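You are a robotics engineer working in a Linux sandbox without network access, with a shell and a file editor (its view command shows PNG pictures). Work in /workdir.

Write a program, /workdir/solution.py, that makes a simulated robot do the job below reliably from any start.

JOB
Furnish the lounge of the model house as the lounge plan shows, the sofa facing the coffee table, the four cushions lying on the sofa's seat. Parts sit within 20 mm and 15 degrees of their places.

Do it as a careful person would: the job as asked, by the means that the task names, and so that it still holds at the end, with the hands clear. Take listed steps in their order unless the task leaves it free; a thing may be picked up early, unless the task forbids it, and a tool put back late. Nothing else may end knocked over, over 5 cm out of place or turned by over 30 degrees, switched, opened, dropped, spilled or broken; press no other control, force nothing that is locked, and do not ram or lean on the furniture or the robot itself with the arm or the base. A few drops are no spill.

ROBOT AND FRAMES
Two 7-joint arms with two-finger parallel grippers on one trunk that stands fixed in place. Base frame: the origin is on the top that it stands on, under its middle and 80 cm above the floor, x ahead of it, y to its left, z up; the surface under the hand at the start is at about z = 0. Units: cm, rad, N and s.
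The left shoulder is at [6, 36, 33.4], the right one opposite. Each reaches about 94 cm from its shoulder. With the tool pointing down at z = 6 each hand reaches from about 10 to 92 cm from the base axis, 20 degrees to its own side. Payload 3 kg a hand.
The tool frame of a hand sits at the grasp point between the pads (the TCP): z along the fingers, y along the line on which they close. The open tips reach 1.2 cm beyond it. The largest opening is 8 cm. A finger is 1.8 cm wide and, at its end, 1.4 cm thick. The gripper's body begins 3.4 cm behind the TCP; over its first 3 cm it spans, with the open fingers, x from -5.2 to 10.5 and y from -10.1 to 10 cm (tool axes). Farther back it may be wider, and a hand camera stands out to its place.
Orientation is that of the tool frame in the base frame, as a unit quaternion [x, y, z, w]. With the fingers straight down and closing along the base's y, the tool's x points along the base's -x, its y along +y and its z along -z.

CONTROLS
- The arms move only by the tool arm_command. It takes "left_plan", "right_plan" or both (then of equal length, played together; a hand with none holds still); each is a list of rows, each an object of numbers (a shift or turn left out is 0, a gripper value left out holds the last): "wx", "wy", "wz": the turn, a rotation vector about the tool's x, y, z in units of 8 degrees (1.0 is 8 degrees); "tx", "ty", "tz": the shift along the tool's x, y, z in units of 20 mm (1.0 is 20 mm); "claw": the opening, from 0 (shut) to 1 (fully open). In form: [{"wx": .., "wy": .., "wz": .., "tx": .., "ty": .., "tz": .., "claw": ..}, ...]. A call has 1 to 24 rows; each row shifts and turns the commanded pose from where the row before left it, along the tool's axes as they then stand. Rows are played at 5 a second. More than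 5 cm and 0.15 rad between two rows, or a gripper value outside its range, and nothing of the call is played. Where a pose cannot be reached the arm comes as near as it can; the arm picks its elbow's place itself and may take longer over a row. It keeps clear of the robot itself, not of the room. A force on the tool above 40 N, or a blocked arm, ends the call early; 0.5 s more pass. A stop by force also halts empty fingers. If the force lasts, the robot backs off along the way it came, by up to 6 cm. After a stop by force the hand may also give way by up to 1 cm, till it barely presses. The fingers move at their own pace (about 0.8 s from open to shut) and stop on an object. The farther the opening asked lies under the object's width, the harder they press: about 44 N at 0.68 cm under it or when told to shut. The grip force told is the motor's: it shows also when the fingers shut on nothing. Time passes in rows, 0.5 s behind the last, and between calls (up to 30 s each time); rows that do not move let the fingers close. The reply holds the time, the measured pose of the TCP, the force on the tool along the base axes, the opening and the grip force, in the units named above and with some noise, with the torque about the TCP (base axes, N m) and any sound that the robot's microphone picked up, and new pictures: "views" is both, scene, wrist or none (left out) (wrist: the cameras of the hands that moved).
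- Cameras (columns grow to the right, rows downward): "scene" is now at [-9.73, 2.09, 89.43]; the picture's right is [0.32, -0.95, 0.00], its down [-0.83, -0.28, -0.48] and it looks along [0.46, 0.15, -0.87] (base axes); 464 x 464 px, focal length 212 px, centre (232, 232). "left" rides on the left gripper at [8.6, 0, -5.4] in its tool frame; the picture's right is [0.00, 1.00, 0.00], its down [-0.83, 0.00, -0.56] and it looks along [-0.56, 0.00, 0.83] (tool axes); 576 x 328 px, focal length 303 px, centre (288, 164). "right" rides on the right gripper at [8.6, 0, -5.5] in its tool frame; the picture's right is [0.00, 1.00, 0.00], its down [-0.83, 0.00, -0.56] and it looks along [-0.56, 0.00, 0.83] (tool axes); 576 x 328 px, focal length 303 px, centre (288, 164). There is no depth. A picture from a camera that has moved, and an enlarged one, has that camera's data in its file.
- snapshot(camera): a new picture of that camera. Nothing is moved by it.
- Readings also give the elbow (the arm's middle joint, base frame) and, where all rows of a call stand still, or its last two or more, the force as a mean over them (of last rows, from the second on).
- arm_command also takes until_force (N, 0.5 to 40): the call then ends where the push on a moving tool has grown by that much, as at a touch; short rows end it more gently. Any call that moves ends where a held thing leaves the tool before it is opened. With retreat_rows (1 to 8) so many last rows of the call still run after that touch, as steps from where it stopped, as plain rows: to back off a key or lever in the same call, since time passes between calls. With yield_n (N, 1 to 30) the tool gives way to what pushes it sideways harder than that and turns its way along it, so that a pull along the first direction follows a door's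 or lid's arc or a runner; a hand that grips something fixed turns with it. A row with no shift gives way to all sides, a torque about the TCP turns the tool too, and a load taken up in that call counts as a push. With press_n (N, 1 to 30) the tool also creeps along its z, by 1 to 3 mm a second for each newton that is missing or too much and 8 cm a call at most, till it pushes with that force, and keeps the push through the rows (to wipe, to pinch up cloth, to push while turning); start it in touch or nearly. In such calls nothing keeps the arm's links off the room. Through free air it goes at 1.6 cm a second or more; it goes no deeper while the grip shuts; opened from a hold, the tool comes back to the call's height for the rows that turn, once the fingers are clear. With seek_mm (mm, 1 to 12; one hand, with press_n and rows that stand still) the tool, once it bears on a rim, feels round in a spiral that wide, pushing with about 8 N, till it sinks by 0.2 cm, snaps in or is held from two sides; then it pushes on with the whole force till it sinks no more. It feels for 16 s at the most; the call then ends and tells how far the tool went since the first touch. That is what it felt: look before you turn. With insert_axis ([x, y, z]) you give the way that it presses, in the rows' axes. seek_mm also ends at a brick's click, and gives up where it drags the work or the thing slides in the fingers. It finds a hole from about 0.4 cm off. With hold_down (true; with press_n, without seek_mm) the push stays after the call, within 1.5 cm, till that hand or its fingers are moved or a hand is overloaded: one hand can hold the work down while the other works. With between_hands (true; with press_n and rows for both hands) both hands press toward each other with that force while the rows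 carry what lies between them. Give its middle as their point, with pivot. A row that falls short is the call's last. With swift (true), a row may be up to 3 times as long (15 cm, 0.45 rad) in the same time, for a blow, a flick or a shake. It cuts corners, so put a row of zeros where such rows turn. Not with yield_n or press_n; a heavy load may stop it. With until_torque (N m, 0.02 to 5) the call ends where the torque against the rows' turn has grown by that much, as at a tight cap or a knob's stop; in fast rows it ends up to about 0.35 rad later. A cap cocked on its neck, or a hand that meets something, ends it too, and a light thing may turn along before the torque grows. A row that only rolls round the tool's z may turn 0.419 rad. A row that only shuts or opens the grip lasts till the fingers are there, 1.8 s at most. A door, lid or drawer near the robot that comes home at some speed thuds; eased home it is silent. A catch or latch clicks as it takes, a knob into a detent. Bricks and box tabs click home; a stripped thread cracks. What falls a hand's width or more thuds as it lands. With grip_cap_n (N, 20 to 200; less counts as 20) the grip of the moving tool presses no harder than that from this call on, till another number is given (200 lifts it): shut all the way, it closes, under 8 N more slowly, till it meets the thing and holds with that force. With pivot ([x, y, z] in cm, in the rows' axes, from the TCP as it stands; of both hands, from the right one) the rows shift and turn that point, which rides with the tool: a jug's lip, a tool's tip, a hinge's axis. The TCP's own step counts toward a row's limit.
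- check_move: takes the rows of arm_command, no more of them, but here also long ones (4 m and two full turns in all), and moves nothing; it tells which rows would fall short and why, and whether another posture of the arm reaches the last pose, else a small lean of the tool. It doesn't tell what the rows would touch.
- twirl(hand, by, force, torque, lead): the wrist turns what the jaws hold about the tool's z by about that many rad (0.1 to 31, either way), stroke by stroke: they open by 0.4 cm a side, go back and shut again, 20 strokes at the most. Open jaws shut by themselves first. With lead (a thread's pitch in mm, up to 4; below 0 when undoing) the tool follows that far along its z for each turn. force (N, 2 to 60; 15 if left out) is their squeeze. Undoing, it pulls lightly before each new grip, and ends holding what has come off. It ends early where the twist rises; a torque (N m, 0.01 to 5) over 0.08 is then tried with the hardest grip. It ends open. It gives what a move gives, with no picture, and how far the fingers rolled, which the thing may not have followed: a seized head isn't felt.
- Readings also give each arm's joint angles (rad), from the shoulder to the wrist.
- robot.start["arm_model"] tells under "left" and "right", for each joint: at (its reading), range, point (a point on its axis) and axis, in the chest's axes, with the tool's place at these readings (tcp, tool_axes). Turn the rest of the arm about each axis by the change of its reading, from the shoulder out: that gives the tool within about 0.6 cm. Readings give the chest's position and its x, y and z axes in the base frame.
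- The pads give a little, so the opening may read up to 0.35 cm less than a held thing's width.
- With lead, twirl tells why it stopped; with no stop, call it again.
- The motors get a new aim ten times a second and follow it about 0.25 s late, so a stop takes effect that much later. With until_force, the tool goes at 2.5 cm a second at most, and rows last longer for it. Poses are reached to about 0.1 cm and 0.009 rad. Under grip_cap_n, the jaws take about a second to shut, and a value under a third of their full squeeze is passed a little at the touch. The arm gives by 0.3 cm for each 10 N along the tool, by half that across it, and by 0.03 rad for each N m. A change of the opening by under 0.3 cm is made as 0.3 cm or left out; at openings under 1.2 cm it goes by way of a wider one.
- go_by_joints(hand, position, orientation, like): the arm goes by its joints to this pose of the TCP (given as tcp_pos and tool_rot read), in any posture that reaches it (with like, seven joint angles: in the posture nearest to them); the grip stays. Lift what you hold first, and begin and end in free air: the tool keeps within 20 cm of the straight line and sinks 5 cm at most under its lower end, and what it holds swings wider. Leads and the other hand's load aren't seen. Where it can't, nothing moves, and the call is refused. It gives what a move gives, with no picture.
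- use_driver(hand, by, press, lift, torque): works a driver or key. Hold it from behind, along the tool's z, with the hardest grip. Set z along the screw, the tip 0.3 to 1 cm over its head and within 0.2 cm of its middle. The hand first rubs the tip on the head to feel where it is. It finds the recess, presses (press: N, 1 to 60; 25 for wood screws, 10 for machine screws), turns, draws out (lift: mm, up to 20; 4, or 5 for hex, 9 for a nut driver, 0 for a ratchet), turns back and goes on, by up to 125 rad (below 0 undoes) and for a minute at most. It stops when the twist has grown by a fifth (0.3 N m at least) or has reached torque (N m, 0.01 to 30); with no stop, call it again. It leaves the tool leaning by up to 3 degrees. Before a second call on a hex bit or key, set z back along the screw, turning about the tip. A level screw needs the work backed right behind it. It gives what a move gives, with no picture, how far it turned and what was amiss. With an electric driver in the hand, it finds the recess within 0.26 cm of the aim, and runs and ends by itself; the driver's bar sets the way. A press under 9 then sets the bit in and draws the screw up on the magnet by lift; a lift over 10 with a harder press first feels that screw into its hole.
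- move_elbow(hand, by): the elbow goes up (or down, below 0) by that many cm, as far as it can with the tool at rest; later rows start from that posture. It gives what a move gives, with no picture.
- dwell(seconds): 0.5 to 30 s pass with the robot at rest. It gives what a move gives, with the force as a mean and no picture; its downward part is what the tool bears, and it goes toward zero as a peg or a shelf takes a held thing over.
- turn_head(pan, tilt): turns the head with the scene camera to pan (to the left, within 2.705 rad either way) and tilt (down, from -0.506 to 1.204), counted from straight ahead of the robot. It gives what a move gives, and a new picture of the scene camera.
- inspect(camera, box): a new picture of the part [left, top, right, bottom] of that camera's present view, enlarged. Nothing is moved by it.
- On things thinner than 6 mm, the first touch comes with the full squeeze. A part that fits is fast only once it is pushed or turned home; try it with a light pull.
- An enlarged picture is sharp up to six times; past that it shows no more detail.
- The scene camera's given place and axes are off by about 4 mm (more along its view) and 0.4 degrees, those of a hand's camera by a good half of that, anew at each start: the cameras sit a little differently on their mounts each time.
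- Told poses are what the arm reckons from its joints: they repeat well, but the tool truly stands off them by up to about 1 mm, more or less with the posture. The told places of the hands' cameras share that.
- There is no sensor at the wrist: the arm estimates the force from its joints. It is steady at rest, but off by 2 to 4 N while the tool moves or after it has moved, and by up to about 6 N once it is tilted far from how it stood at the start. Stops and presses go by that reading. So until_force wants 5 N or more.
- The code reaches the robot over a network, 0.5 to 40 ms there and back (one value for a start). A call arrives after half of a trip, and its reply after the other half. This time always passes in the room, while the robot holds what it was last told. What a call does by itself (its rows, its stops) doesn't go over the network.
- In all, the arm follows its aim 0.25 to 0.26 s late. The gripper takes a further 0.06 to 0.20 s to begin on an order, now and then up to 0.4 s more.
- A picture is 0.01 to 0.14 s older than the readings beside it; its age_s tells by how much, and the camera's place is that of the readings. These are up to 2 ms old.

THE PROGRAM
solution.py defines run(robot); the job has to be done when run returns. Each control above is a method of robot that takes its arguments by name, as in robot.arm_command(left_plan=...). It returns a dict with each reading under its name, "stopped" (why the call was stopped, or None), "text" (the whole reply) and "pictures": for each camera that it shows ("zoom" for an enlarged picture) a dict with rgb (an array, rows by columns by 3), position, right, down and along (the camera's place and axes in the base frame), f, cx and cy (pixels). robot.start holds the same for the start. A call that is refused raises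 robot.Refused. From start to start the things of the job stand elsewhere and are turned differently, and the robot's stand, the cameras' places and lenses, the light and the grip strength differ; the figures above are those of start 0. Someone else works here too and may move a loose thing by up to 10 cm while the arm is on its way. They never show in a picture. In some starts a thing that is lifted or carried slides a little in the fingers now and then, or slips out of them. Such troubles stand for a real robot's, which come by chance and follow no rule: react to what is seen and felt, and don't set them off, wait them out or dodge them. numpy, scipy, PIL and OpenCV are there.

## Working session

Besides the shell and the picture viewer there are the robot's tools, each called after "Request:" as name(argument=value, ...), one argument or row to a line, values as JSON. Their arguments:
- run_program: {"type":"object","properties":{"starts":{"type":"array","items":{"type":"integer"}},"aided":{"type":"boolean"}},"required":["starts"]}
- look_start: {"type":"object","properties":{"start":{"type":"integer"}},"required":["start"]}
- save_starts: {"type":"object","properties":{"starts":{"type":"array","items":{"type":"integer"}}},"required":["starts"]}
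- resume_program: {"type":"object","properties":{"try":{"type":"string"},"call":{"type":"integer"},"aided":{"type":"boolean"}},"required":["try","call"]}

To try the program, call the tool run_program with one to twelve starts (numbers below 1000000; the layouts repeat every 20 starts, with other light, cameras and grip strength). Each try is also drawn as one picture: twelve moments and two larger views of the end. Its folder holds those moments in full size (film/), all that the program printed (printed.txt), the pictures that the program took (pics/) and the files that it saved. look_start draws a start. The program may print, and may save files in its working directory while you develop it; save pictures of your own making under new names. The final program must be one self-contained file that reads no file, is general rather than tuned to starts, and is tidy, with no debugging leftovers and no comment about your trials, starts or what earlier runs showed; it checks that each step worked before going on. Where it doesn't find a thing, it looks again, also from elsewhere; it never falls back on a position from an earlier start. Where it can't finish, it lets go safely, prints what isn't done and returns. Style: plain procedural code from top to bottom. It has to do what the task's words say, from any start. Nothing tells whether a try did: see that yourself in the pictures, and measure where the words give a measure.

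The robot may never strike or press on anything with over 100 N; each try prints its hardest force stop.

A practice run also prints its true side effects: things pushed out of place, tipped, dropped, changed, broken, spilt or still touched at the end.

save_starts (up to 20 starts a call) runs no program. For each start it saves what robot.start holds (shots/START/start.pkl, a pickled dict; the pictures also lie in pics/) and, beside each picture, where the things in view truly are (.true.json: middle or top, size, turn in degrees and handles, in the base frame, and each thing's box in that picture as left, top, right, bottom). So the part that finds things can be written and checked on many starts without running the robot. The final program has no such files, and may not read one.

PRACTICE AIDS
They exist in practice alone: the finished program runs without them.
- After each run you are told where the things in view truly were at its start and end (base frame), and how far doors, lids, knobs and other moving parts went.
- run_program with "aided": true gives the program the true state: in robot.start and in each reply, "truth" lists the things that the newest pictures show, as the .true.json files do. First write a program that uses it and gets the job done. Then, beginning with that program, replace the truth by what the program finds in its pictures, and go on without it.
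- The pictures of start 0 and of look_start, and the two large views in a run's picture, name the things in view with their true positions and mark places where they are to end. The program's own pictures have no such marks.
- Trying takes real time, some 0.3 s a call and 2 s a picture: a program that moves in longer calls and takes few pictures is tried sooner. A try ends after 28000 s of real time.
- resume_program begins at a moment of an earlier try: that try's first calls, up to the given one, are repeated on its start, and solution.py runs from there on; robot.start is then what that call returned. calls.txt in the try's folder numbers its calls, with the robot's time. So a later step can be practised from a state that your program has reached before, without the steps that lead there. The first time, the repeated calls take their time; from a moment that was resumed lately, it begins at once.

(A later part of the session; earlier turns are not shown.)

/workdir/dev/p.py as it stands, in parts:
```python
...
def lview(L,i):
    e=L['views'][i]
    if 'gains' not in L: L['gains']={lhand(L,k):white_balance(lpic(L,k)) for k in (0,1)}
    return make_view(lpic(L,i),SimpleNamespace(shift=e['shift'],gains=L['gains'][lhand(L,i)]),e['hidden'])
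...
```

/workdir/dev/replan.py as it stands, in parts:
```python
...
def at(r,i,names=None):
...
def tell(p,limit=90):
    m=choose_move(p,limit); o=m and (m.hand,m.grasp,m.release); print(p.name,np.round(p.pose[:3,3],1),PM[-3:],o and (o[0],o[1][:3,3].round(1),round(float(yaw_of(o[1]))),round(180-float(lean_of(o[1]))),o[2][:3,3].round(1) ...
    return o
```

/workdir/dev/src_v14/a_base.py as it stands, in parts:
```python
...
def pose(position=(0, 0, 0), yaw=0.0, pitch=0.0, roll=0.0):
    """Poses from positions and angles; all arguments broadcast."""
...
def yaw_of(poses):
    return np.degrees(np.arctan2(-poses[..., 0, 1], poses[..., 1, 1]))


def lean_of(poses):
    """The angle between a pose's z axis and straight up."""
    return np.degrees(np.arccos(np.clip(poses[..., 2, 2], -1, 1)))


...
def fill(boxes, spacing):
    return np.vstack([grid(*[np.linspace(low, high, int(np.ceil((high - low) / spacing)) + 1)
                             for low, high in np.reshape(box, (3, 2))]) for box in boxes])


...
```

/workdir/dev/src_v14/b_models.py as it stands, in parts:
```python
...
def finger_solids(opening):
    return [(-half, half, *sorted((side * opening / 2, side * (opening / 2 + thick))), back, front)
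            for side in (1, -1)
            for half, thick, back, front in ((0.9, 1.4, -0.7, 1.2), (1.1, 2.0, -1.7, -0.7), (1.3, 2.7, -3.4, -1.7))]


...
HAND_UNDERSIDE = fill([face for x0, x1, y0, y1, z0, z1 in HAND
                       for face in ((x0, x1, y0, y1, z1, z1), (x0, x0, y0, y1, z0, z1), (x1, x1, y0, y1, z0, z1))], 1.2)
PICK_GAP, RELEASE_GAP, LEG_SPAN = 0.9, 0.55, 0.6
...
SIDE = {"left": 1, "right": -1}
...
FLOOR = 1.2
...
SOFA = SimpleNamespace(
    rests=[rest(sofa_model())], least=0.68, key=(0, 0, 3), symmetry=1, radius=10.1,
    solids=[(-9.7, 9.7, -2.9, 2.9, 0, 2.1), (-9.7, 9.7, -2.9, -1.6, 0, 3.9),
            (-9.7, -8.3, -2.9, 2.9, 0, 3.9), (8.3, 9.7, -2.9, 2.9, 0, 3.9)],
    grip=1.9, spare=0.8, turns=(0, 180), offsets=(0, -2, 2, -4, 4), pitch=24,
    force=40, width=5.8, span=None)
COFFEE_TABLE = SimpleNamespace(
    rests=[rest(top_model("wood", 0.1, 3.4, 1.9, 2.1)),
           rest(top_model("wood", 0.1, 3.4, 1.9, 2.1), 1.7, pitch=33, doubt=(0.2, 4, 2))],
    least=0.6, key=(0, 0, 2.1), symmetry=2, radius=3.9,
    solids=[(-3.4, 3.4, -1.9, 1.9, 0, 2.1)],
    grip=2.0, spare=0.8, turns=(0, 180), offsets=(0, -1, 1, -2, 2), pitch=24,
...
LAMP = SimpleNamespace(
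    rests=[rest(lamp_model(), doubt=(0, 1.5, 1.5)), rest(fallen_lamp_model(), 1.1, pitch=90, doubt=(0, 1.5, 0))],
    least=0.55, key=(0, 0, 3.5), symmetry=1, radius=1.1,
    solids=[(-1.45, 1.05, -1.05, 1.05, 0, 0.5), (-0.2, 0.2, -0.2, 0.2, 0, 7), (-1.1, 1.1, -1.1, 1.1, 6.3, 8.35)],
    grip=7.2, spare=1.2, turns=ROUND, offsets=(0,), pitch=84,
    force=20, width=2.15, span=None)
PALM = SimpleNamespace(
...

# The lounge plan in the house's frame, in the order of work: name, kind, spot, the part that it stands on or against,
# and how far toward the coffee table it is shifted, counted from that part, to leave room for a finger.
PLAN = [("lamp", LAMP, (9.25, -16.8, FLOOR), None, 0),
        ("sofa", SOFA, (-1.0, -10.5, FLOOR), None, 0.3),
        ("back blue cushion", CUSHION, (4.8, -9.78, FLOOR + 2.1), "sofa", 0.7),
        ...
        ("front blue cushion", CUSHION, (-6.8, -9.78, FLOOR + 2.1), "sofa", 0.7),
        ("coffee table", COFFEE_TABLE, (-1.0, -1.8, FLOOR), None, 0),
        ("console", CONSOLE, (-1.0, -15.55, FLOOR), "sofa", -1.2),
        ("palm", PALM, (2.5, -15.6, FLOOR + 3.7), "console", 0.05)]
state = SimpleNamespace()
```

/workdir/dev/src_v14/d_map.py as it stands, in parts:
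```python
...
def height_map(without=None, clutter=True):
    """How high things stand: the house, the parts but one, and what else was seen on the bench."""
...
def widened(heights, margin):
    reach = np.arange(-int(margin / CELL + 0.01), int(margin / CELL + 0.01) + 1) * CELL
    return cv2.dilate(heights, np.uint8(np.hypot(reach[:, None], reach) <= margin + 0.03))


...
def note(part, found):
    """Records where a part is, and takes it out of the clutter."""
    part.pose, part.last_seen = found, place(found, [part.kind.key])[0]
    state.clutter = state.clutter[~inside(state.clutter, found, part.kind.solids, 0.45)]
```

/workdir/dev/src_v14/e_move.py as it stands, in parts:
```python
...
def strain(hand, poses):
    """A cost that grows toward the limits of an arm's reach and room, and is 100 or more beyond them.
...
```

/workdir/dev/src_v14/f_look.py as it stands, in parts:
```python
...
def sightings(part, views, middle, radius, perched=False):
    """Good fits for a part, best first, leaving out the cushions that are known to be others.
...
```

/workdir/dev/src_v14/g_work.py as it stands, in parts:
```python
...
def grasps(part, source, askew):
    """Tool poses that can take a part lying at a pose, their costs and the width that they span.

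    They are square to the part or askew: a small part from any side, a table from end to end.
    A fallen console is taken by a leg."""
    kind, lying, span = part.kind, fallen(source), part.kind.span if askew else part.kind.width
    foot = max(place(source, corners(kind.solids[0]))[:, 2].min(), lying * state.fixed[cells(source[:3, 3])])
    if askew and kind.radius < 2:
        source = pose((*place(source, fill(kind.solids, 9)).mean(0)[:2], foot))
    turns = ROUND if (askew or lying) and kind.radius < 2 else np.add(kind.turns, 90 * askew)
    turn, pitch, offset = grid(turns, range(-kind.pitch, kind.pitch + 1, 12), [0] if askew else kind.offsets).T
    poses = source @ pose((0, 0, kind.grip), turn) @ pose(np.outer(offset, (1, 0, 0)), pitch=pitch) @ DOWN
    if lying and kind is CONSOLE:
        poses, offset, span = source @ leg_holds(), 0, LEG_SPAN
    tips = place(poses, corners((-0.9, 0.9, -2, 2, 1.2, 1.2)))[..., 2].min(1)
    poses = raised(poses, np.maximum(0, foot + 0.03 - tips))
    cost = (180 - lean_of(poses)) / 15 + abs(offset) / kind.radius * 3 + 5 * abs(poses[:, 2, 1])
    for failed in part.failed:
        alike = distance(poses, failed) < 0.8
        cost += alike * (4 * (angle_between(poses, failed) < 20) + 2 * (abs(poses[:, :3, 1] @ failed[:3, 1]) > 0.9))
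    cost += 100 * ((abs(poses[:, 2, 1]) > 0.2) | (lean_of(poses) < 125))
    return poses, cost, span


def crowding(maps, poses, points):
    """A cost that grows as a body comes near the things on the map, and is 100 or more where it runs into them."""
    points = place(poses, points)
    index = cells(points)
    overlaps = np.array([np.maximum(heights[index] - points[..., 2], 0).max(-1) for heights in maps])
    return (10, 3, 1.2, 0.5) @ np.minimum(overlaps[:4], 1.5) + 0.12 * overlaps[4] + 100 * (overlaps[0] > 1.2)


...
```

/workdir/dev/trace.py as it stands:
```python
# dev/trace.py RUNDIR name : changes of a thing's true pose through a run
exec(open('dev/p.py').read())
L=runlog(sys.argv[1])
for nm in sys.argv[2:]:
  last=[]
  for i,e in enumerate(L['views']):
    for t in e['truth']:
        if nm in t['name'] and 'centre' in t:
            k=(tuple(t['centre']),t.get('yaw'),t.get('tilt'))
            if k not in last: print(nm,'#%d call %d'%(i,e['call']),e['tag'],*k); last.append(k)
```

```bash
cd /workdir && python3 dev/trace.py runs/047_start195 lamp | head -60; cat dev/show.py dev/debug.py dev/inject2.py
```

```text
lamp #0 call 4 calib  (45.7, -31.7, 4.2) 35.0 6
lamp #0 call 4 calib  (46.8, 84.8, 12.0) None None
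lamp #24 call 72 scan  (46.6, -32.9, 0.5) None None
lamp #29 call 100 scan  (43.4, -9.2, 1.9) 157.0 79
# dev/show.py 15/12#69 ... : white-balanced pictures
exec(open('dev/p.py').read())
ims=[]; C={}
for a in sys.argv[2:]:
    r,i=a.split('#'); r='runs/%03d_start%s'%(int(r.split('/')[0]),r.split('/')[1]); L=C.setdefault(r,None) or runlog(r); C[r]=L; i=int(i)
    lview(L,i); im=np.uint8(np.clip(lpic(L,i)['rgb']*L['gains'][lhand(L,i)],0,255)); im=cv2.resize(im,(576,328)).copy(); cv2.putText(im,a,(4,14),0,.5,(0,0,255),1); ims.append(im)
save('v/a.png',tile(ims,int(sys.argv[1])))


# ======== debug wrapper (practice only)
import pickle, time, functools
KN={'miniature grey sofa':SOFA,'miniature cushion':CUSHION,'miniature console table':CONSOLE,'miniature potted palm':PALM,'miniature floor lamp':LAMP,'miniature coffee table':COFFEE_TABLE}
LOG=[]; DB=SimpleNamespace(truth=[],calls=0,t0=time.time(),file=None,tag='',n=0,all={})
def say(*a): print('[%3d]'%DB.calls,*a,file=DB.file,flush=True)
def r2(v,n=2): return np.round(np.asarray(v,float),n).tolist()
class Proxy:
    def __init__(s,r): s.r=r; s.start=r.start; s.Refused=r.Refused
    def __getattr__(s,n):
        def f(**k):
            DB.calls+=1; out=getattr(s.r,n)(**k)
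            if n in('snapshot','inspect'): DB.truth=out.get('truth') or []
            if out.get('stopped'): say('   STOP',n,out['stopped'],'w',[out.get(h+'_gripper_width') for h in SIDE])
            snd=[l for l in out['text'].split('\n') if 'sound' in l or 'heard' in l]
            if snd: say('   SOUND',snd)
            if n=='check_move' and 'short' in out['text']: say('   CHECK',list(k)[0],len(list(k.values())[0]),'rows',out['text'][out['text'].find('('):][:110])
            if n=='go_by_joints' and abs(np.subtract(state.readings[k['hand']+'_joint angles'],k['like'])).max()>.9: say('   BYJOINTS',k['hand'],state.readings[k['hand']+'_tcp_pos'],state.readings[k['hand']+'_joint angles'])
            return out
        return f
def terr(kind,P):
    if P is None: return 'none'
    c=[t for t in DB.truth if KN.get(t['name']) is kind]
    if not c: return 'at %s (no truth)'%r2(P[:3,3],1)
    t=min(c,key=lambda t:np.linalg.norm(np.array(t['centre'])-P[:3,3]))
    return 'err %s yaw %.0f lean %.0f/%s'%(','.join('%.2f'%x for x in place(P,[(0,0,t['size'][2]/2)])[0]-t['centre']),wrap(yaw_of(P)-t['yaw']-90,360/kind.symmetry),lean_of(P),t['tilt'])
def hook(name,after,before=None):
    f=globals()[name]
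    def g(*a,**k):
        if before: before(*a,**k)
        out=f(*a,**k)
        try: after(out,*a,**k)
        except Exception as e: say('DEBUGERR',name,repr(e))
        return out
    globals()[name]=g
def _mv(out,picture,camera,hidden):
    p=dict(picture); p['rgb']=cv2.imencode('.png',p['rgb'])[1]; out.id=len(LOG)
    LOG.append(dict(picture=p,shift=camera.shift,hidden=hidden,truth=DB.truth,call=DB.calls,readings={k:v for k,v in state.readings.items() if k not in('pictures','truth')},tag=DB.tag))
hook('make_view',_mv)
EV=[]
def tag(t): return lambda *a,**k: setattr(DB,'tag',t+' '+' '.join(x.name for x in a if hasattr(x,'name')))
hook('calibrate',lambda o,h: say('calib',h,r2(state.cameras[h].shift),state.cameras[h].sure),tag('calib'))
hook('fix_house',lambda _,o: say('house',r2(o[:3,3]),r2(yaw_of(o))))
hook('scan',lambda o,t,zoom=1,yaw=0,slant=0:(say(' scan',r2(t,1),round(zoom,1),yaw,'views',[v.id for v in o]),EV.append(('scan',[v.id for v in o],t,zoom,state.clutter.astype(np.float32)))),tag('scan'))
def _se(o,kind,views,spots,count,hd):
    nm=[k for k,v in KN.items() if v is kind][0][10:]
    if o and o[0][1]>kind.least-.06 or len(spots)<2000: say('   search'+' PERCHED'*bool(hd>0),nm,'; '.join('%.2f %s'%(s,terr(kind,p))+(' tint %.2f'%blueness(p,views) if kind is CUSHION else '') if i<count and s>kind.least-.06 else '%.2f'%s for i,(p,s) in enumerate([x for x in o if kind is not CUSHION or len(spots)<2000 or lean_of(x[0])<45][:count+1])))
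hook('search',_se)
def _rf(o,*a,**k): DB.last=o
hook('refine',_rf)
hook('glance',lambda o,h,part,e:(say('  glance',part.name,'#%d'%(len(LOG)-1),'%.2f'%DB.last[1],terr(part.kind,DB.last[0]),'' if o is not None else 'REJECTED'),EV.append(('glance',len(LOG)-1,part.name,e))),tag('glance'))
hook('check_house',lambda o: say('HOUSE CHECK %.2f'%DB.last[1],r2(DB.last[0][:3,3]),r2(yaw_of(DB.last[0])),'was',r2(state.house[:3,3]),r2(yaw_of(state.house))))
DB.pm=[]
hook('plan_moves',lambda o,*a,**k: DB.pm.append(min(m.cost for m in o) if o else 999))
def _pm(o,part,limit,aside=False):
    o=o and (o.hand+' ASKEW'*bool(abs(o.cost-DB.pm[-1])<1e-6 and part.kind.span),o.grasp,o.release)
    say(' plan'+' ASIDE'*aside,part.name,'direct/via',r2(DB.pm[-3 if part.kind.span else -2:],1),*((o[0],'pick',r2(o[1][:3,3],1),'yaw %.0f lean %.0f'%(yaw_of(o[1]),180-lean_of(o[1])),'drop',r2(o[2][:3,3],1),'yaw %.0f lean %.0f'%(yaw_of(o[2]),180-lean_of(o[2]))) if o else ['NONE']))
hook('choose_move',_pm)
hook('follow',lambda o,h,poses,*a,**k: o or state.readings['stopped'] or say('   FELL SHORT',h,r2(tool(h)[:3,3],1),'of',r2(poses[-1][:3,3],1),'elbows',state.readings['left_elbow'],state.readings['right_elbow'],'q',state.readings[h+'_joint angles'],[l for l in state.readings['text'].split('\n') if 'short' in l or 'reach' in l]))
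hook('lower',lambda o,h,t: say('  lower stop %.2f'%o,'F',state.readings[h+'_contact_force']))
hook('pick',lambda o,part,h,*a: say('  pick','ok' if o is not None else 'FAILED','w',opening(h)))
hook('park',lambda o,h: abs(np.subtract(state.readings[h+'_joint angles'],PARKED_JOINTS)).max()>.1 and say('  PARKED ODD',h,state.readings[h+'_joint angles']))
hook('carry',lambda o,part,h,*a: say('  carry',o,'w',opening(h),'at',r2(tool(h)[:3,3],1)))
hook('make_move',lambda o,part,*a: say('MOVED',part.name,in_place(part),'t=%.0f clock %.0f'%(time.time()-DB.t0,state.readings['clock'])))
_run=run
def run(robot):
    DB.file=open('log.txt','w')
    try:
        _run(Proxy(robot))
    finally:
        pickle.dump(dict(views=LOG,events=EV,house=getattr(state,'house',None)),open('log.pkl','wb'))
        import resource; say('END t=%.0f cpu=%.0f rss=%d'%(time.time()-DB.t0,time.process_time(),resource.getrusage(0).ru_maxrss/1024))

# ======== practice only: drop parts on the way, the coffee table over the sofa
_carry=carry; DROP={'lamp','sofa','coffee table'}
def carry(part,hand,hold,target):
    if part.name not in DROP: return _carry(part,hand,hold,target)
    rng=np.random.default_rng(int(abs(tool(hand)[0,3]*100)))
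    path=route(hand,tool(hand),target@hold,part,hold)
    k=max(2,int(len(path)*rng.uniform(.1,.9)))
    if part.kind is COFFEE_TABLE:
        if target[1,3]<state.house[1,3]-5: return _carry(part,hand,hold,target)
        k=int(np.argmin(abs(path[:,1,3]-state.house[1,3]-rng.uniform(-17,-10))))
    DROP.remove(part.name); rise(hand,1.2,.5); follow(hand,path[:k],2.0)
    rows=[r for r,_ in rows_along(tool(hand),path[k:k+2],2.0,4.2)][:3]
    for r in rows: r['claw']=min(1,(part.kind.width+.8)/8)
    state.readings=state.robot.arm_command(**{hand+'_plan':rows}); set_jaws(hand,0)
    say('  INJECTED DROP',part.name,'at',r2(tool(hand)[:3,3],1),'w',opening(hand))
    return False
```

```bash
cd /workdir && grep -a -n "lamp" runs/047_start195/log.txt | head -30; grep -a -A6 "^\[ 9[6-9]\]\|^\[10[0-6]\]" runs/047_start195/log.txt | head -30; python3 dev/show.py 2 47/195#29 47/195#30 47/195#33 47/195#34
```

```text
6:[ 22]    search floor lamp 0.61 err 0.15,0.01,-0.07 yaw 1 lean 5/6; 0.56
10:[ 32]    search floor lamp 0.62 err 0.13,0.04,-0.07 yaw -172 lean 6/6; 0.56
16:[ 42]    search floor lamp 0.70 err 0.11,0.03,-0.07 yaw 4 lean 5/6; 0.53
32:[ 78]    search floor lamp 0.69 err 0.20,0.03,-0.07 yaw 47 lean 6/6; 0.38
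33:[ 79]  plan lamp direct/via [1.9, 4.9] right pick [45.6, -31.7, 7.2] yaw -8 lean 6 drop [54.4, 9.3, 8.4] yaw -180 lean 12
34:[ 82]   glance lamp #28 0.72 err 0.17,-0.05,-0.07 yaw 47 lean 6/6 
37:[ 91]   INJECTED DROP lamp at [41.9, -12.7, 9.9] w 0.0
38:[ 96] MOVED lamp False t=355 clock 197
40:[106]    search floor lamp 0.87 err 0.35,0.03,-0.15 yaw -174 lean 80/79; 0.22
41:[106]  plan lamp direct/via [148.2, 157.2] NONE
150:[475]    search floor lamp 0.88 err 0.13,-0.04,-0.11 yaw -174 lean 80/79; 0.24
151:[475]  plan lamp direct/via [146.7, 183.4] NONE
174:[543]    search floor lamp 0.84 err 0.18,-0.03,-0.27 yaw -175 lean 82/79; 0.26
175:[543]  plan lamp direct/via [260.5, 263.6] NONE
188:[573]    search floor lamp 0.88 err 0.15,-0.01,-0.14 yaw -174 lean 80/79; 0.26
189:[573]  plan lamp direct/via [150.1, 200.9] NONE
202:[603]    search floor lamp 0.87 err 0.15,-0.03,-0.18 yaw -174 lean 81/79; 0.30
203:[603]  plan lamp direct/via [154.1, 194.7] NONE
216:[633]    search floor lamp 0.87 err 0.15,-0.01,-0.14 yaw -174 lean 80/79; 0.27
217:[633]  plan lamp direct/via [149.6, 194.6] NONE
[ 96] MOVED lamp False t=355 clock 197
[106]  scan [41.9, -12.4, 5.0] 2.0 0 views [29, 30, 31, 32]
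[106]    search floor lamp 0.87 err 0.35,0.03,-0.15 yaw -174 lean 80/79; 0.22
[106]  plan lamp direct/via [148.2, 157.2] NONE
[119]  scan [30.1, 28.1, 4.2] 1.0 0 views [33, 34, 35, 36]
[119]    search grey sofa 0.89 err 0.01,0.06,-0.05 yaw 0 lean 0/0; 0.79
[123]  plan sofa direct/via [0.8, 3.8] right pick [30.0, 28.1, 3.1] yaw 90 lean 0 drop [44.1, 15.8, 3.1] yaw 0 lean 0
[127]   glance sofa #37 0.77 err 0.09,0.07,-0.05 yaw -0 lean 0/0 
[132]   lower stop 0.06 F [0.8, 0.4, 0.6]
[133]   pick ok w 5.83
```

View /workdir/v/a.png

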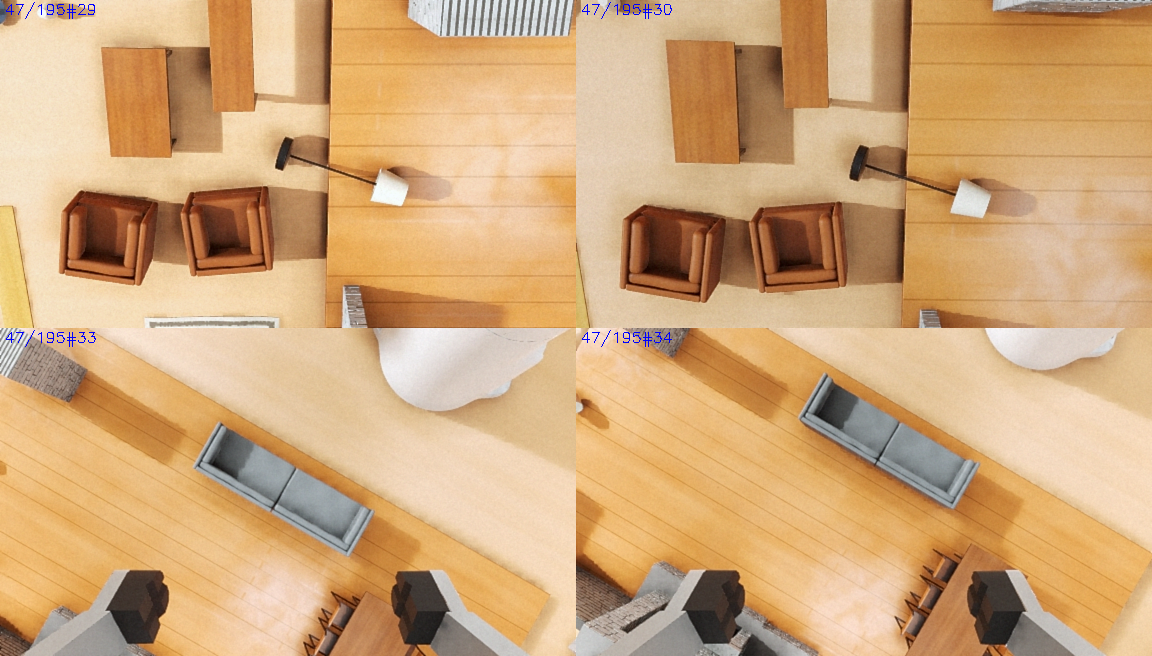

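```bash
cd /workdir && cat dev/replan.py; cat dev/p.py | head -60
```

```text
# rebuild a planning state from a run's log: at(run, view)
exec(open('dev/p.py').read())
def at(r,i,names=None):
    L=runlog(r); state.readings={}
    for h in SIDE:
        P=parking(h); state.readings[h+'_tcp_pos']=P[:3,3]; state.readings[h+'_tool_rot']=Rotation.from_matrix(P[:3,:3]).as_quat()
    state.parts = {name: SimpleNamespace(name=name, kind=kind, spot=np.array(spot), base=base, nudge=nudge, pose=None,last_seen=None, failed=[], missed=[], mistaken=[]) for name, kind, spot, base, nudge in PLAN}
    fix_house(L['house']); e=[e for e in L['events'] if e[0]=='scan' and e[1] and e[1][0]<=i][-1]; state.clutter=e[4].astype(float); T=[]
    for k in range(i,-1,-1):
        for t in L['views'][k]['truth']:
            if t['name'] in KN and 'size' in t:
                same=[o for o in T if o['name']==t['name']]
                if len(same)<(4 if 'cushion' in t['name'] else 1) and all(np.linalg.norm(np.subtract(o['centre'],t['centre']))>1 for o in same): T.append(t)
    pairs=sorted(((np.linalg.norm(t['centre'][:2]-place(state.house,[p.spot])[0,:2]),j,p.name) for j,t in enumerate(T) for p in state.parts.values() if KN[t['name']] is p.kind))
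    used=set()
    for d,j,n in pairs:
        p=state.parts[n]; t=T[j]
        if j not in used and p.pose is None: used.add(j); note(p,tpose(t))
    return L
reachable=lambda *a: True; make_way=lambda h: None
_pm=plan_moves; PM=[]
def plan_moves(*a,**k): o=_pm(*a,**k); PM.append(round(float(min([m.cost for m in o]+[999])),1)); return o
def tell(p,limit=90):
    m=choose_move(p,limit); o=m and (m.hand,m.grasp,m.release); print(p.name,np.round(p.pose[:3,3],1),PM[-3:],o and (o[0],o[1][:3,3].round(1),round(float(yaw_of(o[1]))),round(180-float(lean_of(o[1]))),o[2][:3,3].round(1),round(float(yaw_of(o[2]))),round(180-float(lean_of(o[2])))))
    return o
import sys,time; sys.path.insert(0,'dev')
from u import *
for f in sorted(glob.glob('src/*.py')): exec(compile(open(f).read(),f,'exec'))
state.random=np.random.default_rng(0)
MOUNT=np.eye(4); MOUNT[:3,:3]=np.array([[0,1,0],[-.8277,0,-.5612],[-.5612,0,.8277]]).T; MOUNT[:3,3]=[8.6,0,-5.47]
def tool_of(c):
    T=np.eye(4); T[:3,:3]=np.array([c['right'],c['down'],c['along']]).T; T[:3,3]=c['position']; return T@np.linalg.inv(MOUNT)
def fing(c,w=8): return [place(tool_of(c),corners(np.add(b,(-.1,.1)*3))) for b in finger_solids(w)]
def draw(im,v,model,T,sc=1):
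    for col,w,S in model:
        for p in project(v,place(T,S[:,:3])):
            cv2.circle(im,tuple(np.int32(((p+.5)*sc-.5)*16)),16,(255,0,255) if col is None else (0,255,255) if w>0 else (0,0,255),-1,cv2.LINE_AA,4)
KN={'miniature grey sofa':SOFA,'miniature cushion':CUSHION,'miniature console table':CONSOLE,'miniature potted palm':PALM,'miniature floor lamp':LAMP,'miniature coffee table':COFFEE_TABLE}
KK=dict(sofa=SOFA,cushion=CUSHION,console=CONSOLE,palm=PALM,lamp=LAMP,coffee=COFFEE_TABLE)
def tpose(t): return pose([t['centre'][0],t['centre'][1],t['centre'][2]-t['size'][2]/2],t['yaw']+90)
def views_of(s,names):
    D=data(s); F=pickle.load(open('dev/fc.pkl','rb'))
    return [make_view(D[n][0],F[s],fing(D[n][0])) for n in names.split()]
def runlog(d): return pickle.load(open(d+'/log.pkl','rb'))
def lpic(L,i): return dict(L['views'][i]['picture'],rgb=cv2.imdecode(L['views'][i]['picture']['rgb'],1))
def lhand(L,i):
    e=L['views'][i]; return min(SIDE,key=lambda h:np.linalg.norm(np.subtract(e['readings'][h+'_tcp_pos'],e['picture']['position'])))
def lview(L,i):
    e=L['views'][i]
    if 'gains' not in L: L['gains']={lhand(L,k):white_balance(lpic(L,k)) for k in (0,1)}
    return make_view(lpic(L,i),SimpleNamespace(shift=e['shift'],gains=L['gains'][lhand(L,i)]),e['hidden'])
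def ltruth(L,ids):
    T=[]
    for i in ids[::-1]:
        for t in L['views'][i]['truth']:
            if 'size' in t and not any(t['name']==o['name'] and np.linalg.norm(np.subtract(t['centre'],o['centre']))<0.4 for o in T): T.append(t)
    return T
def terr(kind,P,truth):
    c=[t for t in truth if KN.get(t['name']) is kind]
    if not c: return None
    t=min(c,key=lambda t:np.linalg.norm(np.array(t['centre'])-P[:3,3]))
    return np.array([*(place(P,[(0,0,t['size'][2]/2)])[0]-t['centre']),wrap(yaw_of(P)-t['yaw']-90,360/kind.symmetry),lean_of(P),t['tilt']])
```

```bash
cd /workdir && cat > /tmp/a.py <<'E'
exec(open('dev/replan.py').read())
L=at('runs/047_start195',32)
p=state.parts['lamp']; p.pose=None; p.last_seen=np.array([41.9,-12.4,5])
views=[lview(L,i) for i in (29,30,31,32)]
f=sightings(p,views,p.last_seen,4.5) or sightings(p,views,p.last_seen,4.5,True)
note(p,f[0][0]); print(p.pose.round(2),f[0][1])
picks,costs,span=grasps(p,p.pose,False)
without, whole = [[widened(heights, margin) for margin in (0, 0.2, 0.5, 0.9, 1.4)] for heights in (height_map(p), height_map())]
taking=fill(finger_solids(span+PICK_GAP),.4)
a=crowding(without,picks,taking); b=2*crowding(whole,picks,HAND_UNDERSIDE)
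for i in np.argsort(costs+a+b)[:12]: print(picks[i,:3,3].round(1),round(float(yaw_of(picks[i]))),round(180-float(lean_of(picks[i]))),costs[i].round(1),a[i].round(1),b[i].round(1),[strain(h,picks[i]).round(1) for h in SIDE])
for i in np.where(costs<50)[0]: print('  ',picks[i,:3,3].round(1),round(float(yaw_of(picks[i]))),round(180-float(lean_of(picks[i]))),costs[i].round(1),a[i].round(1),b[i].round(1),[strain(h,picks[i]).round(1) for h in SIDE])
tell(p)
E
python3 /tmp/a.py
```

```text
[[ 4.000e-02 -9.500e-01  3.000e-01  4.254e+01]
 [ 1.400e-01  3.000e-01  9.400e-01 -1.308e+01]
 [-9.900e-01  0.000e+00  1.500e-01  1.070e+00]
 [ 0.000e+00  0.000e+00  0.000e+00  1.000e+00]] 0.8131717225083536
[44.7 -6.3  2.1] 70 36 103.7 118.8 19.2 [np.float64(104.0), np.float64(0.0)]
[44.7 -6.3  2.1] 72 2 0.2 4.6 244.4 [np.float64(101.0), np.float64(0.0)]
[44.7 -6.3  2.1] -108 2 0.2 4.6 244.4 [np.float64(0.0), np.float64(101.0)]
[44.7 -6.3  2.1] 72 10 0.6 6.0 245.0 [np.float64(101.0), np.float64(0.0)]
[44.7 -6.3  2.1] -108 10 0.6 6.0 245.0 [np.float64(0.0), np.float64(101.0)]
[44.7 -6.3  2.1] 70 47 104.4 118.6 30.6 [np.float64(103.4), np.float64(0.0)]
[44.7 -6.3  2.1] 72 22 1.4 7.7 245.0 [np.float64(101.0), np.float64(0.0)]
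[44.7 -6.3  2.1] -108 22 1.4 7.7 245.0 [np.float64(0.0), np.float64(101.0)]
[44.7 -6.3  2.1] -108 34 2.2 8.4 244.9 [np.float64(0.0), np.float64(101.0)]
[44.7 -6.3  2.1] 72 34 2.2 8.4 244.9 [np.float64(101.0), np.float64(0.0)]
[44.7 -6.3  2.1] 72 46 3.0 8.2 247.0 [np.float64(101.0), np.float64(0.0)]
[44.7 -6.3  2.1] -108 46 3.0 8.2 247.0 [np.float64(0.0), np.float64(101.0)]
   [44.7 -6.3  2.1] 72 2 0.2 4.6 244.4 [np.float64(101.0), np.float64(0.0)]
   [44.7 -6.3  2.1] 72 10 0.6 6.0 245.0 [np.float64(101.0), np.float64(0.0)]
   [44.7 -6.3  2.1] 72 22 1.4 7.7 245.0 [np.float64(101.0), np.float64(0.0)]
   [44.7 -6.3  2.1] 72 34 2.2 8.4 244.9 [np.float64(101.0), np.float64(0.0)]
   [44.7 -6.3  2.1] 72 46 3.0 8.2 247.0 [np.float64(101.0), np.float64(0.0)]
   [44.7 -6.3  2.1] -108 46 3.0 8.2 247.0 [np.float64(0.0), np.float64(101.0)]
   [44.7 -6.3  2.1] -108 34 2.2 8.4 244.9 [np.float64(0.0), np.float64(101.0)]
   [44.7 -6.3  2.1] -108 22 1.4 7.7 245.0 [np.float64(0.0), np.float64(101.0)]
   [44.7 -6.3  2.1] -108 10 0.6 6.0 245.0 [np.float64(0.0), np.float64(101.0)]
   [44.7 -6.3  2.1] -108 2 0.2 4.6 244.4 [np.float64(0.0), np.float64(101.0)]
lamp [ 42.5 -13.1   1.1] [262.9, 245.7, 253.7] None
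```

```bash
cd /workdir && grep -a -n "" runs/047_start193/log.txt | awk -F'[][]' '$2+0>=365 && $2+0<=560' | cut -c1-170 | head -70; python3 dev/trace.py runs/047_start193 coffee | head
```

```text
116:[366]   lower stop 0.12 F [1.6, -1.3, 0.3]
117:[367]   pick ok w 3.73
118:[372]   INJECTED DROP coffee table at [43.5, 16.2, 8.7] w 0.0
119:[377] MOVED coffee table False t=784 clock 670
120:[387]  scan [43.5, 16.1, 5.0] 2.0 0 views [75, 76, 77, 78]
121:[387]    search coffee table 0.41; 0.39
122:[387]    search PERCHED coffee table 0.41; 0.39
123:[400]  scan [43.5, 16.1, 5.0] 1 0 views [79, 80, 81, 82]
124:[400]    search coffee table 0.76 err 13.07,-4.39,1.31 yaw -3 lean 49/180; 0.65
125:[410]  scan [57.3, 3.4, 4.3] 2.0 30 views [83, 84, 85, 86]
126:[410]    search coffee table 0.33; 0.30
127:[410]    search PERCHED coffee table 0.35; 0.30
128:[425]  scan [43.5, 16.1, 5.0] 1 90 views [87, 88, 89, 90]
129:[425]    search coffee table 0.64 err 0.14,-0.04,0.18 yaw -2 lean 25/180; 0.53
130:[435]  scan [43.1, 7.8, 3.4] 2.0 120 views [91, 92, 93, 94]
131:[435]    search coffee table 0.53; 0.48
132:[435]    search PERCHED coffee table 0.67 err -0.02,0.08,-1.57 yaw 0 lean 0/180; 0.60
133:[446]  scan [57.1, -26.8, 0.0] 1 0 views [95, 96, 97, 98]
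134:[446]    search coffee table 0.61 err 13.00,-44.91,0.61 yaw 17 lean 50/180; 0.60
135:[456]  scan [46.0, -22.9, 0.0] 1 0 views [99, 100, 101, 102]
136:[456]    search coffee table 0.59 err 3.39,-24.53,-0.33 yaw 1 lean 34/180; 0.56
137:[466]  scan [35.0, -22.9, 0.0] 1 0 views [103, 104, 105, 106]
138:[466]    search coffee table 0.61 err 2.91,-23.90,0.28 yaw 3 lean 27/180; 0.61
139:[476]  scan [24.0, -22.9, 0.0] 1 0 views [107, 108, 109, 110]
140:[489]  scan [37.0, 16.1, 1.2] 1 0 views [111, 112, 113, 114]
141:[489]    search coffee table 0.77 err 13.18,30.84,2.02 yaw -9 lean 45/180; 0.73
142:[499]  scan [57.3, 38.6, 5.1] 2.0 30 views [115, 116, 117, 118]
143:[499]    search coffee table 0.33; 0.32
144:[499]    search PERCHED coffee table 0.39; 0.38
145:[510]  scan [57.1, -26.8, 0.0] 1 -90 views [119, 120, 121, 122]
146:[510]    search coffee table 0.74 err 3.98,-24.66,-0.33 yaw -86 lean 26/180; 0.63
147:[525]  scan [46.0, -22.9, 0.0] 1 -90 views [123, 124, 125, 126]
148:[525]    search coffee table 0.63 err 3.81,-24.57,-0.06 yaw -89 lean 34/180; 0.59
149:[535]  scan [35.0, -22.9, 0.0] 1 -90 views [127, 128, 129, 130]
150:[535]    search coffee table 0.59 err 3.25,-32.52,0.57 yaw -14 lean 26/180; 0.58
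151:[545]  scan [24.0, -22.9, 0.0] 1 -90 views [131, 132, 133, 134]
152:[558]  scan [37.0, 16.1, 1.2] 1 -90 views [135, 136, 137, 138]
153:[558]    search coffee table 0.63 err -0.23,0.50,-0.05 yaw -1 lean 0/180; 0.60
coffee #0 call 4 calib  (40.2, -24.2, 1.1) -92.0 0
coffee #75 call 381 scan  (43.4, 7.8, 2.3) 95.0 180
```

```bash
cd /workdir && grep -a -n "" runs/047_start199/log.txt | awk -F'[][]' '($2+0>=200 && $2+0<=352) || ($2+0>=545 && $2+0<=620)' | grep -v " scan " | cut -c1-190 | head -70
```

```text
74:[202]   glance back blue cushion #50 0.94 err -0.03,-0.07,0.00 yaw 1 lean 0/0 
75:[206]   lower stop 0.00 F [-0.3, -0.5, 2.1]
76:[207]   pick ok w 1.94
77:[209]   carry True w 1.94 at [36.9, 1.0, 2.7]
78:[212]   lower stop 0.12 F [0.5, 0.1, 0.7]
79:[218]   glance back blue cushion #51 0.92 err -0.01,0.00,-0.00 yaw 0 lean 0/0 
80:[218] MOVED back blue cushion False t=554 clock 388
82:[233]    search cushion 0.96 err 0.06,-0.01,0.00 yaw 0 lean 0/0 tint 0.17; 0.52; 0.52; 0.50; 0.48; 0.45
83:[238]  plan back blue cushion direct/via [3.9, 6.8, 11.8] left pick [37.0, 1.0, 1.2] yaw 0 lean 0 drop [49.6, 52.1, 4.5] yaw 0 lean 0
84:[242]   glance back blue cushion #56 0.90 err 0.03,0.05,0.00 yaw 0 lean 0/0 
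85:[245]    STOP arm_command stopped in row 18 (left hand): the force on the tool changed by as much as was asked; the commanded pose now lies on the row's line, as far along as the tool got
86:[245]   lower stop 2.08 F [0.1, -1.0, 3.6]
87:[249]   pick FAILED w 8.0
88:[249] MOVED back blue cushion False t=595 clock 440
90:[259]    search cushion 0.95 err -0.07,0.05,0.00 yaw 0 lean 0/0 tint 0.21; 0.53 err -0.20,-0.66,0.65 yaw 12 lean 90/0 tint 0.20; 0.53 err -0.20,-0.66,0.65 yaw 12 lean 90/0 tint -0.01; 0.4
91:[264]  plan back blue cushion direct/via [3.3, 6.9, 12.3] left pick [36.8, 1.0, 1.2] yaw -90 lean 0 drop [49.6, 52.1, 4.5] yaw 0 lean 0
92:[268]   glance back blue cushion #61 0.92 err -0.04,0.03,-0.00 yaw 1 lean 0/0 
93:[272]   lower stop -0.02 F [1.0, 1.5, 3.6]
94:[273]   pick ok w 1.94
95:[277]   carry True w 1.94 at [49.9, 52.0, 7.9]
96:[280]   lower stop -0.02 F [0.4, 1.3, 0.2]
97:[286]   glance back blue cushion #62 0.78 err 0.04,0.06,-0.00 yaw 1 lean 0/0 
98:[286] MOVED back blue cushion True t=653 clock 505
100:[296]    search cushion 0.92 err -0.06,-0.02,0.00 yaw 0 lean 0/0 tint 0.05; 0.78 err -0.18,0.12,0.80 yaw -0 lean 0/0 tint 0.05; 0.52; 0.51; 0.51; 0.50
101:[296]  plan back grey cushion direct/via [12.5, 11.0, 16.0] NONE
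103:[306]    search cushion 0.91 err -0.07,0.00,0.00 yaw 0 lean 0/0 tint 0.05; 0.79 err 0.03,-0.09,0.80 yaw 0 lean 0/0 tint 0.05; 0.61 err -3.92,-3.58,0.65 yaw 41 lean 90/0 tint -0.00; 0.55 
104:[307]  plan front grey cushion direct/via [6.7, 9.0, 13.4] left pick [25.8, 5.2, 1.4] yaw -44 lean 12 drop [41.8, 52.0, 4.7] yaw 90 lean 12
105:[310]   glance front grey cushion #71 0.89 err 0.01,0.01,0.00 yaw 1 lean 0/0 
106:[314]    STOP arm_command stopped in row 11 (left hand): the force on the tool changed by as much as was asked; the commanded pose now lies on the row's line, as far along as the tool go
107:[314]   lower stop 0.32 F [-0.9, -0.4, 1.7]
108:[318]   pick FAILED w 8.0
109:[318] MOVED front grey cushion False t=690 clock 547
111:[328]    search cushion 0.92 err -0.07,0.01,0.00 yaw 0 lean 0/0 tint 0.05; 0.80 err 0.01,-0.10,0.80 yaw 1 lean 0/0 tint 0.05; 0.62 err -4.83,-4.21,0.65 yaw 24 lean 90/0 tint -0.02; 0.58 
112:[329]  plan front grey cushion direct/via [8.2, 11.0, 14.3] left pick [25.8, 5.2, 1.2] yaw -134 lean 0 drop [41.8, 52.0, 4.5] yaw -90 lean 0
113:[333]   glance front grey cushion #76 0.92 err -0.08,-0.00,0.00 yaw 0 lean 0/0 
114:[337]    STOP arm_command stopped in row 13 (left hand): the force on the tool changed by as much as was asked; the commanded pose now lies on the row's line, as far along as the tool go
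115:[337]   lower stop 0.33 F [-0.9, 0.4, 1.5]
116:[341]   pick FAILED w 8.0
117:[341] MOVED front grey cushion False t=718 clock 580
119:[352]    search cushion 0.91 err -0.08,0.02,0.00 yaw 0 lean 0/0 tint 0.05; 0.83 err 0.00,-0.09,0.80 yaw 0 lean 0/0 tint 0.05; 0.62 err -4.83,-4.19,0.65 yaw 24 lean 90/0 tint -0.02; 0.57 
120:[352]  plan front grey cushion direct/via [10.4, 13.2, 15.1] NONE
181:[548]    search floor lamp 0.73 err 0.04,-0.02,-0.05 yaw 3 lean 0/0; 0.34
182:[548]    search grey sofa 0.85 err -0.12,-0.18,-0.05 yaw -0 lean 0/0; 0.58
183:[548]    search cushion 0.71 err -0.03,-0.09,-0.00 yaw 1 lean 0/0 tint 0.21; 0.46; 0.43; 0.40; 0.39; 0.37
184:[548]    search cushion 0.77 err -0.07,-0.07,-0.00 yaw -0 lean 0/0 tint 0.24; 0.52 err -0.07,0.90,0.65 yaw -3 lean 90/0 tint -0.07; 0.52 err -0.11,0.89,0.65 yaw -5 lean 90/0 tint -0.06; 
185:[548]    search coffee table 0.84 err -0.07,-0.03,-0.05 yaw 0 lean 0/0; 0.62
186:[548]    search console table 0.80 err -0.01,-0.02,-0.05 yaw -0 lean 0/0; 0.50
187:[548]    search potted palm 0.85 err 0.01,-0.08,-0.05 yaw -0 lean 0/0; 0.53
189:[558]    search cushion 0.92 err -0.06,-0.02,0.00 yaw 1 lean 0/0 tint 0.05; 0.79 err -0.17,0.10,0.80 yaw 0 lean 0/0 tint 0.05; 0.52 err -0.56,-0.18,0.65 yaw 30 lean 90/0 tint 0.05; 0.52;
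190:[562]  plan back grey cushion direct/via [13.0, 12.3, 15.8] right pick [20.4, 8.6, 1.2] yaw 63 lean 0 drop [38.5, 13.7, 1.2] yaw 45 lean 0
191:[566]   glance back grey cushion #130 0.92 err -0.01,-0.06,0.00 yaw -0 lean 0/0 
192:[570]   lower stop 0.01 F [0.6, -0.7, 3.3]
193:[571]   pick ok w 1.94
194:[573]   carry True w 1.94 at [38.6, 13.7, 2.7]
195:[576]   lower stop 0.14 F [1.4, -0.7, 4.5]
196:[582]   glance back grey cushion #131 0.89 err -0.02,-0.01,-0.00 yaw -0 lean 0/0 
197:[582] MOVED back grey cushion False t=1040 clock 938
199:[597]    search cushion 0.92 err 0.04,-0.04,0.00 yaw -0 lean 0/0 tint -0.00; 0.52; 0.50; 0.49; 0.49; 0.47
200:[602]  plan back grey cushion direct/via [7.8, 10.8, 15.8] left pick [39.0, 14.0, 1.2] yaw -45 lean 0 drop [45.9, 52.0, 4.5] yaw -0 lean 0
201:[606]   glance back grey cushion #136 0.90 err -0.05,-0.00,0.00 yaw -0 lean 0/0 
202:[610]   lower stop 0.06 F [-0.8, 1.1, -0.1]
203:[611]   pick ok w 1.94
204:[614]   carry True w 1.94 at [46.0, 52.0, 7.7]
205:[617]   lower stop -0.02 F [-1.0, 1.4, 1.4]
```

```bash
cd /workdir && for v in 1 2 3 4 5 6 7 8 9 10 11 12 13; do echo -n "v$v: "; cat dev/src_v$v/*.py | grep -A12 "^PLAN" | grep -o '("[a-z ]*", [A-Z_]*' | cut -d'"' -f2 | tr '\n' ','; echo; done; python3 dev/show.py 2 47/193#75 47/193#91 47/193#92 47/193#93
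```

```text
v1: lamp,sofa,coffee table,console,back blue cushion,back grey cushion,front grey cushion,front blue cushion,palm,
v2: lamp,sofa,coffee table,console,back blue cushion,back grey cushion,front grey cushion,front blue cushion,palm,
v3: lamp,sofa,back blue cushion,back grey cushion,front grey cushion,front blue cushion,console,palm,coffee table,
v4: lamp,sofa,coffee table,back blue cushion,back grey cushion,front grey cushion,front blue cushion,console,palm,
v5: lamp,sofa,coffee table,back blue cushion,back grey cushion,front grey cushion,front blue cushion,console,palm,
v6: lamp,sofa,console,coffee table,back blue cushion,back grey cushion,front grey cushion,front blue cushion,palm,
v7: lamp,sofa,console,coffee table,back blue cushion,back grey cushion,front grey cushion,front blue cushion,palm,
v8: lamp,sofa,back blue cushion,back grey cushion,front grey cushion,front blue cushion,coffee table,console,palm,
v9: lamp,sofa,back blue cushion,back grey cushion,front grey cushion,front blue cushion,coffee table,console,palm,
v10: lamp,sofa,back blue cushion,back grey cushion,front grey cushion,front blue cushion,coffee table,console,palm,
v11: lamp,sofa,back blue cushion,back grey cushion,front grey cushion,front blue cushion,coffee table,console,palm,
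v12: lamp,sofa,back blue cushion,back grey cushion,front grey cushion,front blue cushion,coffee table,console,palm,
v13: lamp,sofa,back blue cushion,back grey cushion,front grey cushion,front blue cushion,coffee table,console,palm,
```

View /workdir/v/a.png

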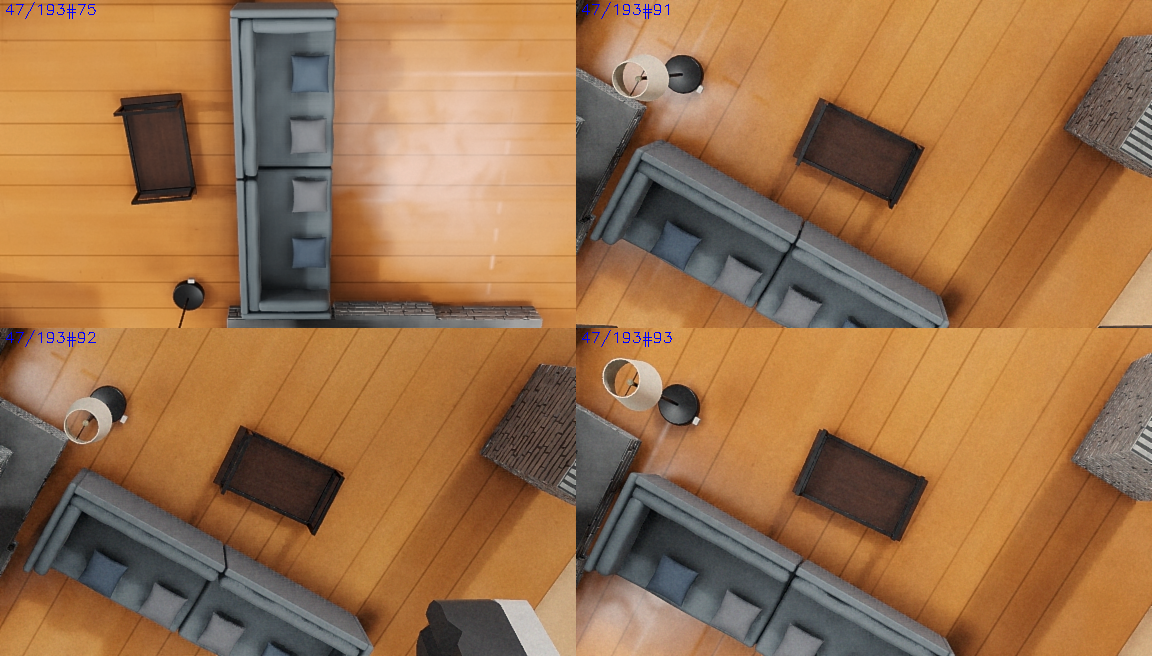

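```bash
cd /workdir && cat dev/ed.py && python3 - <<'E'
import re
def sub(f,a,b):
    s=open(f).read(); assert s.count(a)==1,(f,a,s.count(a)); open(f,'w').write(s.replace(a,b))
B='src/b_models.py'; G='src/g_work.py'
sub(B,'''        ("coffee table", COFFEE_TABLE, (-1.0, -1.8, FLOOR), None, 0),
''','')
sub(B,'''        ("sofa", SOFA, (-1.0''','''        ("coffee table", COFFEE_TABLE, (-1.0, -1.8, FLOOR), None, 0),
        ("sofa", SOFA, (-1.0''')
sub(B,'''# The lounge plan in the house's frame, in the order of work: name, kind, spot, the part that it stands on or against,
# and how far toward the coffee table it is shifted, counted from that part, to leave room for a finger.''',
'''# The lounge plan in the house's frame: name, kind, spot, the part that it stands on or against, and how far toward
# the coffee table it is shifted, counted from that part, to leave room for a finger.
# The work goes from the far end of the lounge to the near one, so that little is carried over what already stands.''')
sub(B,'force=20, width=2.15, span=None)','force=20, width=2.15, span=2.15)')
sub(G,'''a small part from any side, a table from end to end.
''','''a small part from any side, a table from end to end, the lamp by its foot.
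''')
sub(G,'''    if askew and kind.radius < 2:
        source = pose((*place''','''    if askew and kind is LAMP:
        source = source @ pose((0, 0, 0.25 - kind.grip))
    elif askew and kind.radius < 2:
        source = pose((*place''')
E
python3 /tmp/a.py | tail -1; grep -a -h "search coffee" runs/047_start19*/log.txt | awk -F'[][]' '$2+0<75' | cut -c1-120
```

```text
def sub(f,a,b):
    f='/workdir/'+f; s=open(f).read(); assert s.count(a)==1,(f,a,s.count(a)); open(f,'w').write(s.replace(a,b))
def between(f,a,b,new):
    f='/workdir/'+f; s=open(f).read(); i=s.index(a); j=s.index(b,i) if b else len(s); open(f,'w').write(s[:i]+new+s[j:])
A,B,C,D,M,F,G=['src/'+n+'.py' for n in 'a_base b_models c_see d_map e_move f_look g_work'.split()]
lamp [ 42.5 -13.1   1.1] [245.7, 253.7, 137.4] None
[ 22]    search coffee table 0.69 err 7.81,5.36,0.97 yaw -6 lean 25/0; 0.63
[ 32]    search coffee table 0.93 err -0.11,0.04,-0.05 yaw -0 lean 0/0; 0.79
[ 42]    search coffee table 0.89 err -0.11,0.03,-0.05 yaw -0 lean 0/0; 0.72
[ 62]    search coffee table 0.76 err 17.76,59.19,3.02 yaw 73 lean 45/0; 0.75
[ 22]    search coffee table 0.87 err -0.04,0.19,-0.05 yaw -0 lean 0/0; 0.63
[ 32]    search coffee table 0.95 err -0.06,0.17,-0.05 yaw 0 lean 0/0; 0.73
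[ 42]    search coffee table 0.93 err -0.07,0.14,-0.05 yaw -0 lean 0/0; 0.72
[ 65]    search coffee table 0.79 err 17.04,61.84,2.59 yaw -8 lean 45/0; 0.76
[ 22]    search coffee table 0.63 err 31.15,-15.96,1.67 yaw -0 lean 39/0; 0.61
[ 32]    search coffee table 0.93 err 0.15,0.02,-0.05 yaw 0 lean 0/0; 0.58
[ 42]    search coffee table 0.92 err 0.14,0.03,-0.05 yaw -1 lean 0/0; 0.74
[ 65]    search coffee table 0.74 err 16.80,62.41,2.81 yaw -9 lean 50/0; 0.68
[ 22]    search coffee table 0.97 err -0.07,-0.00,-0.05 yaw -0 lean 0/0; 0.67
[ 32]    search coffee table 0.95 err -0.07,-0.00,-0.05 yaw -0 lean 0/0; 0.76
[ 42]    search coffee table 0.93 err -0.08,0.04,-0.05 yaw 0 lean 0/0; 0.82
[ 65]    search coffee table 0.80 err 15.59,65.27,2.93 yaw 72 lean 50/0; 0.76
```

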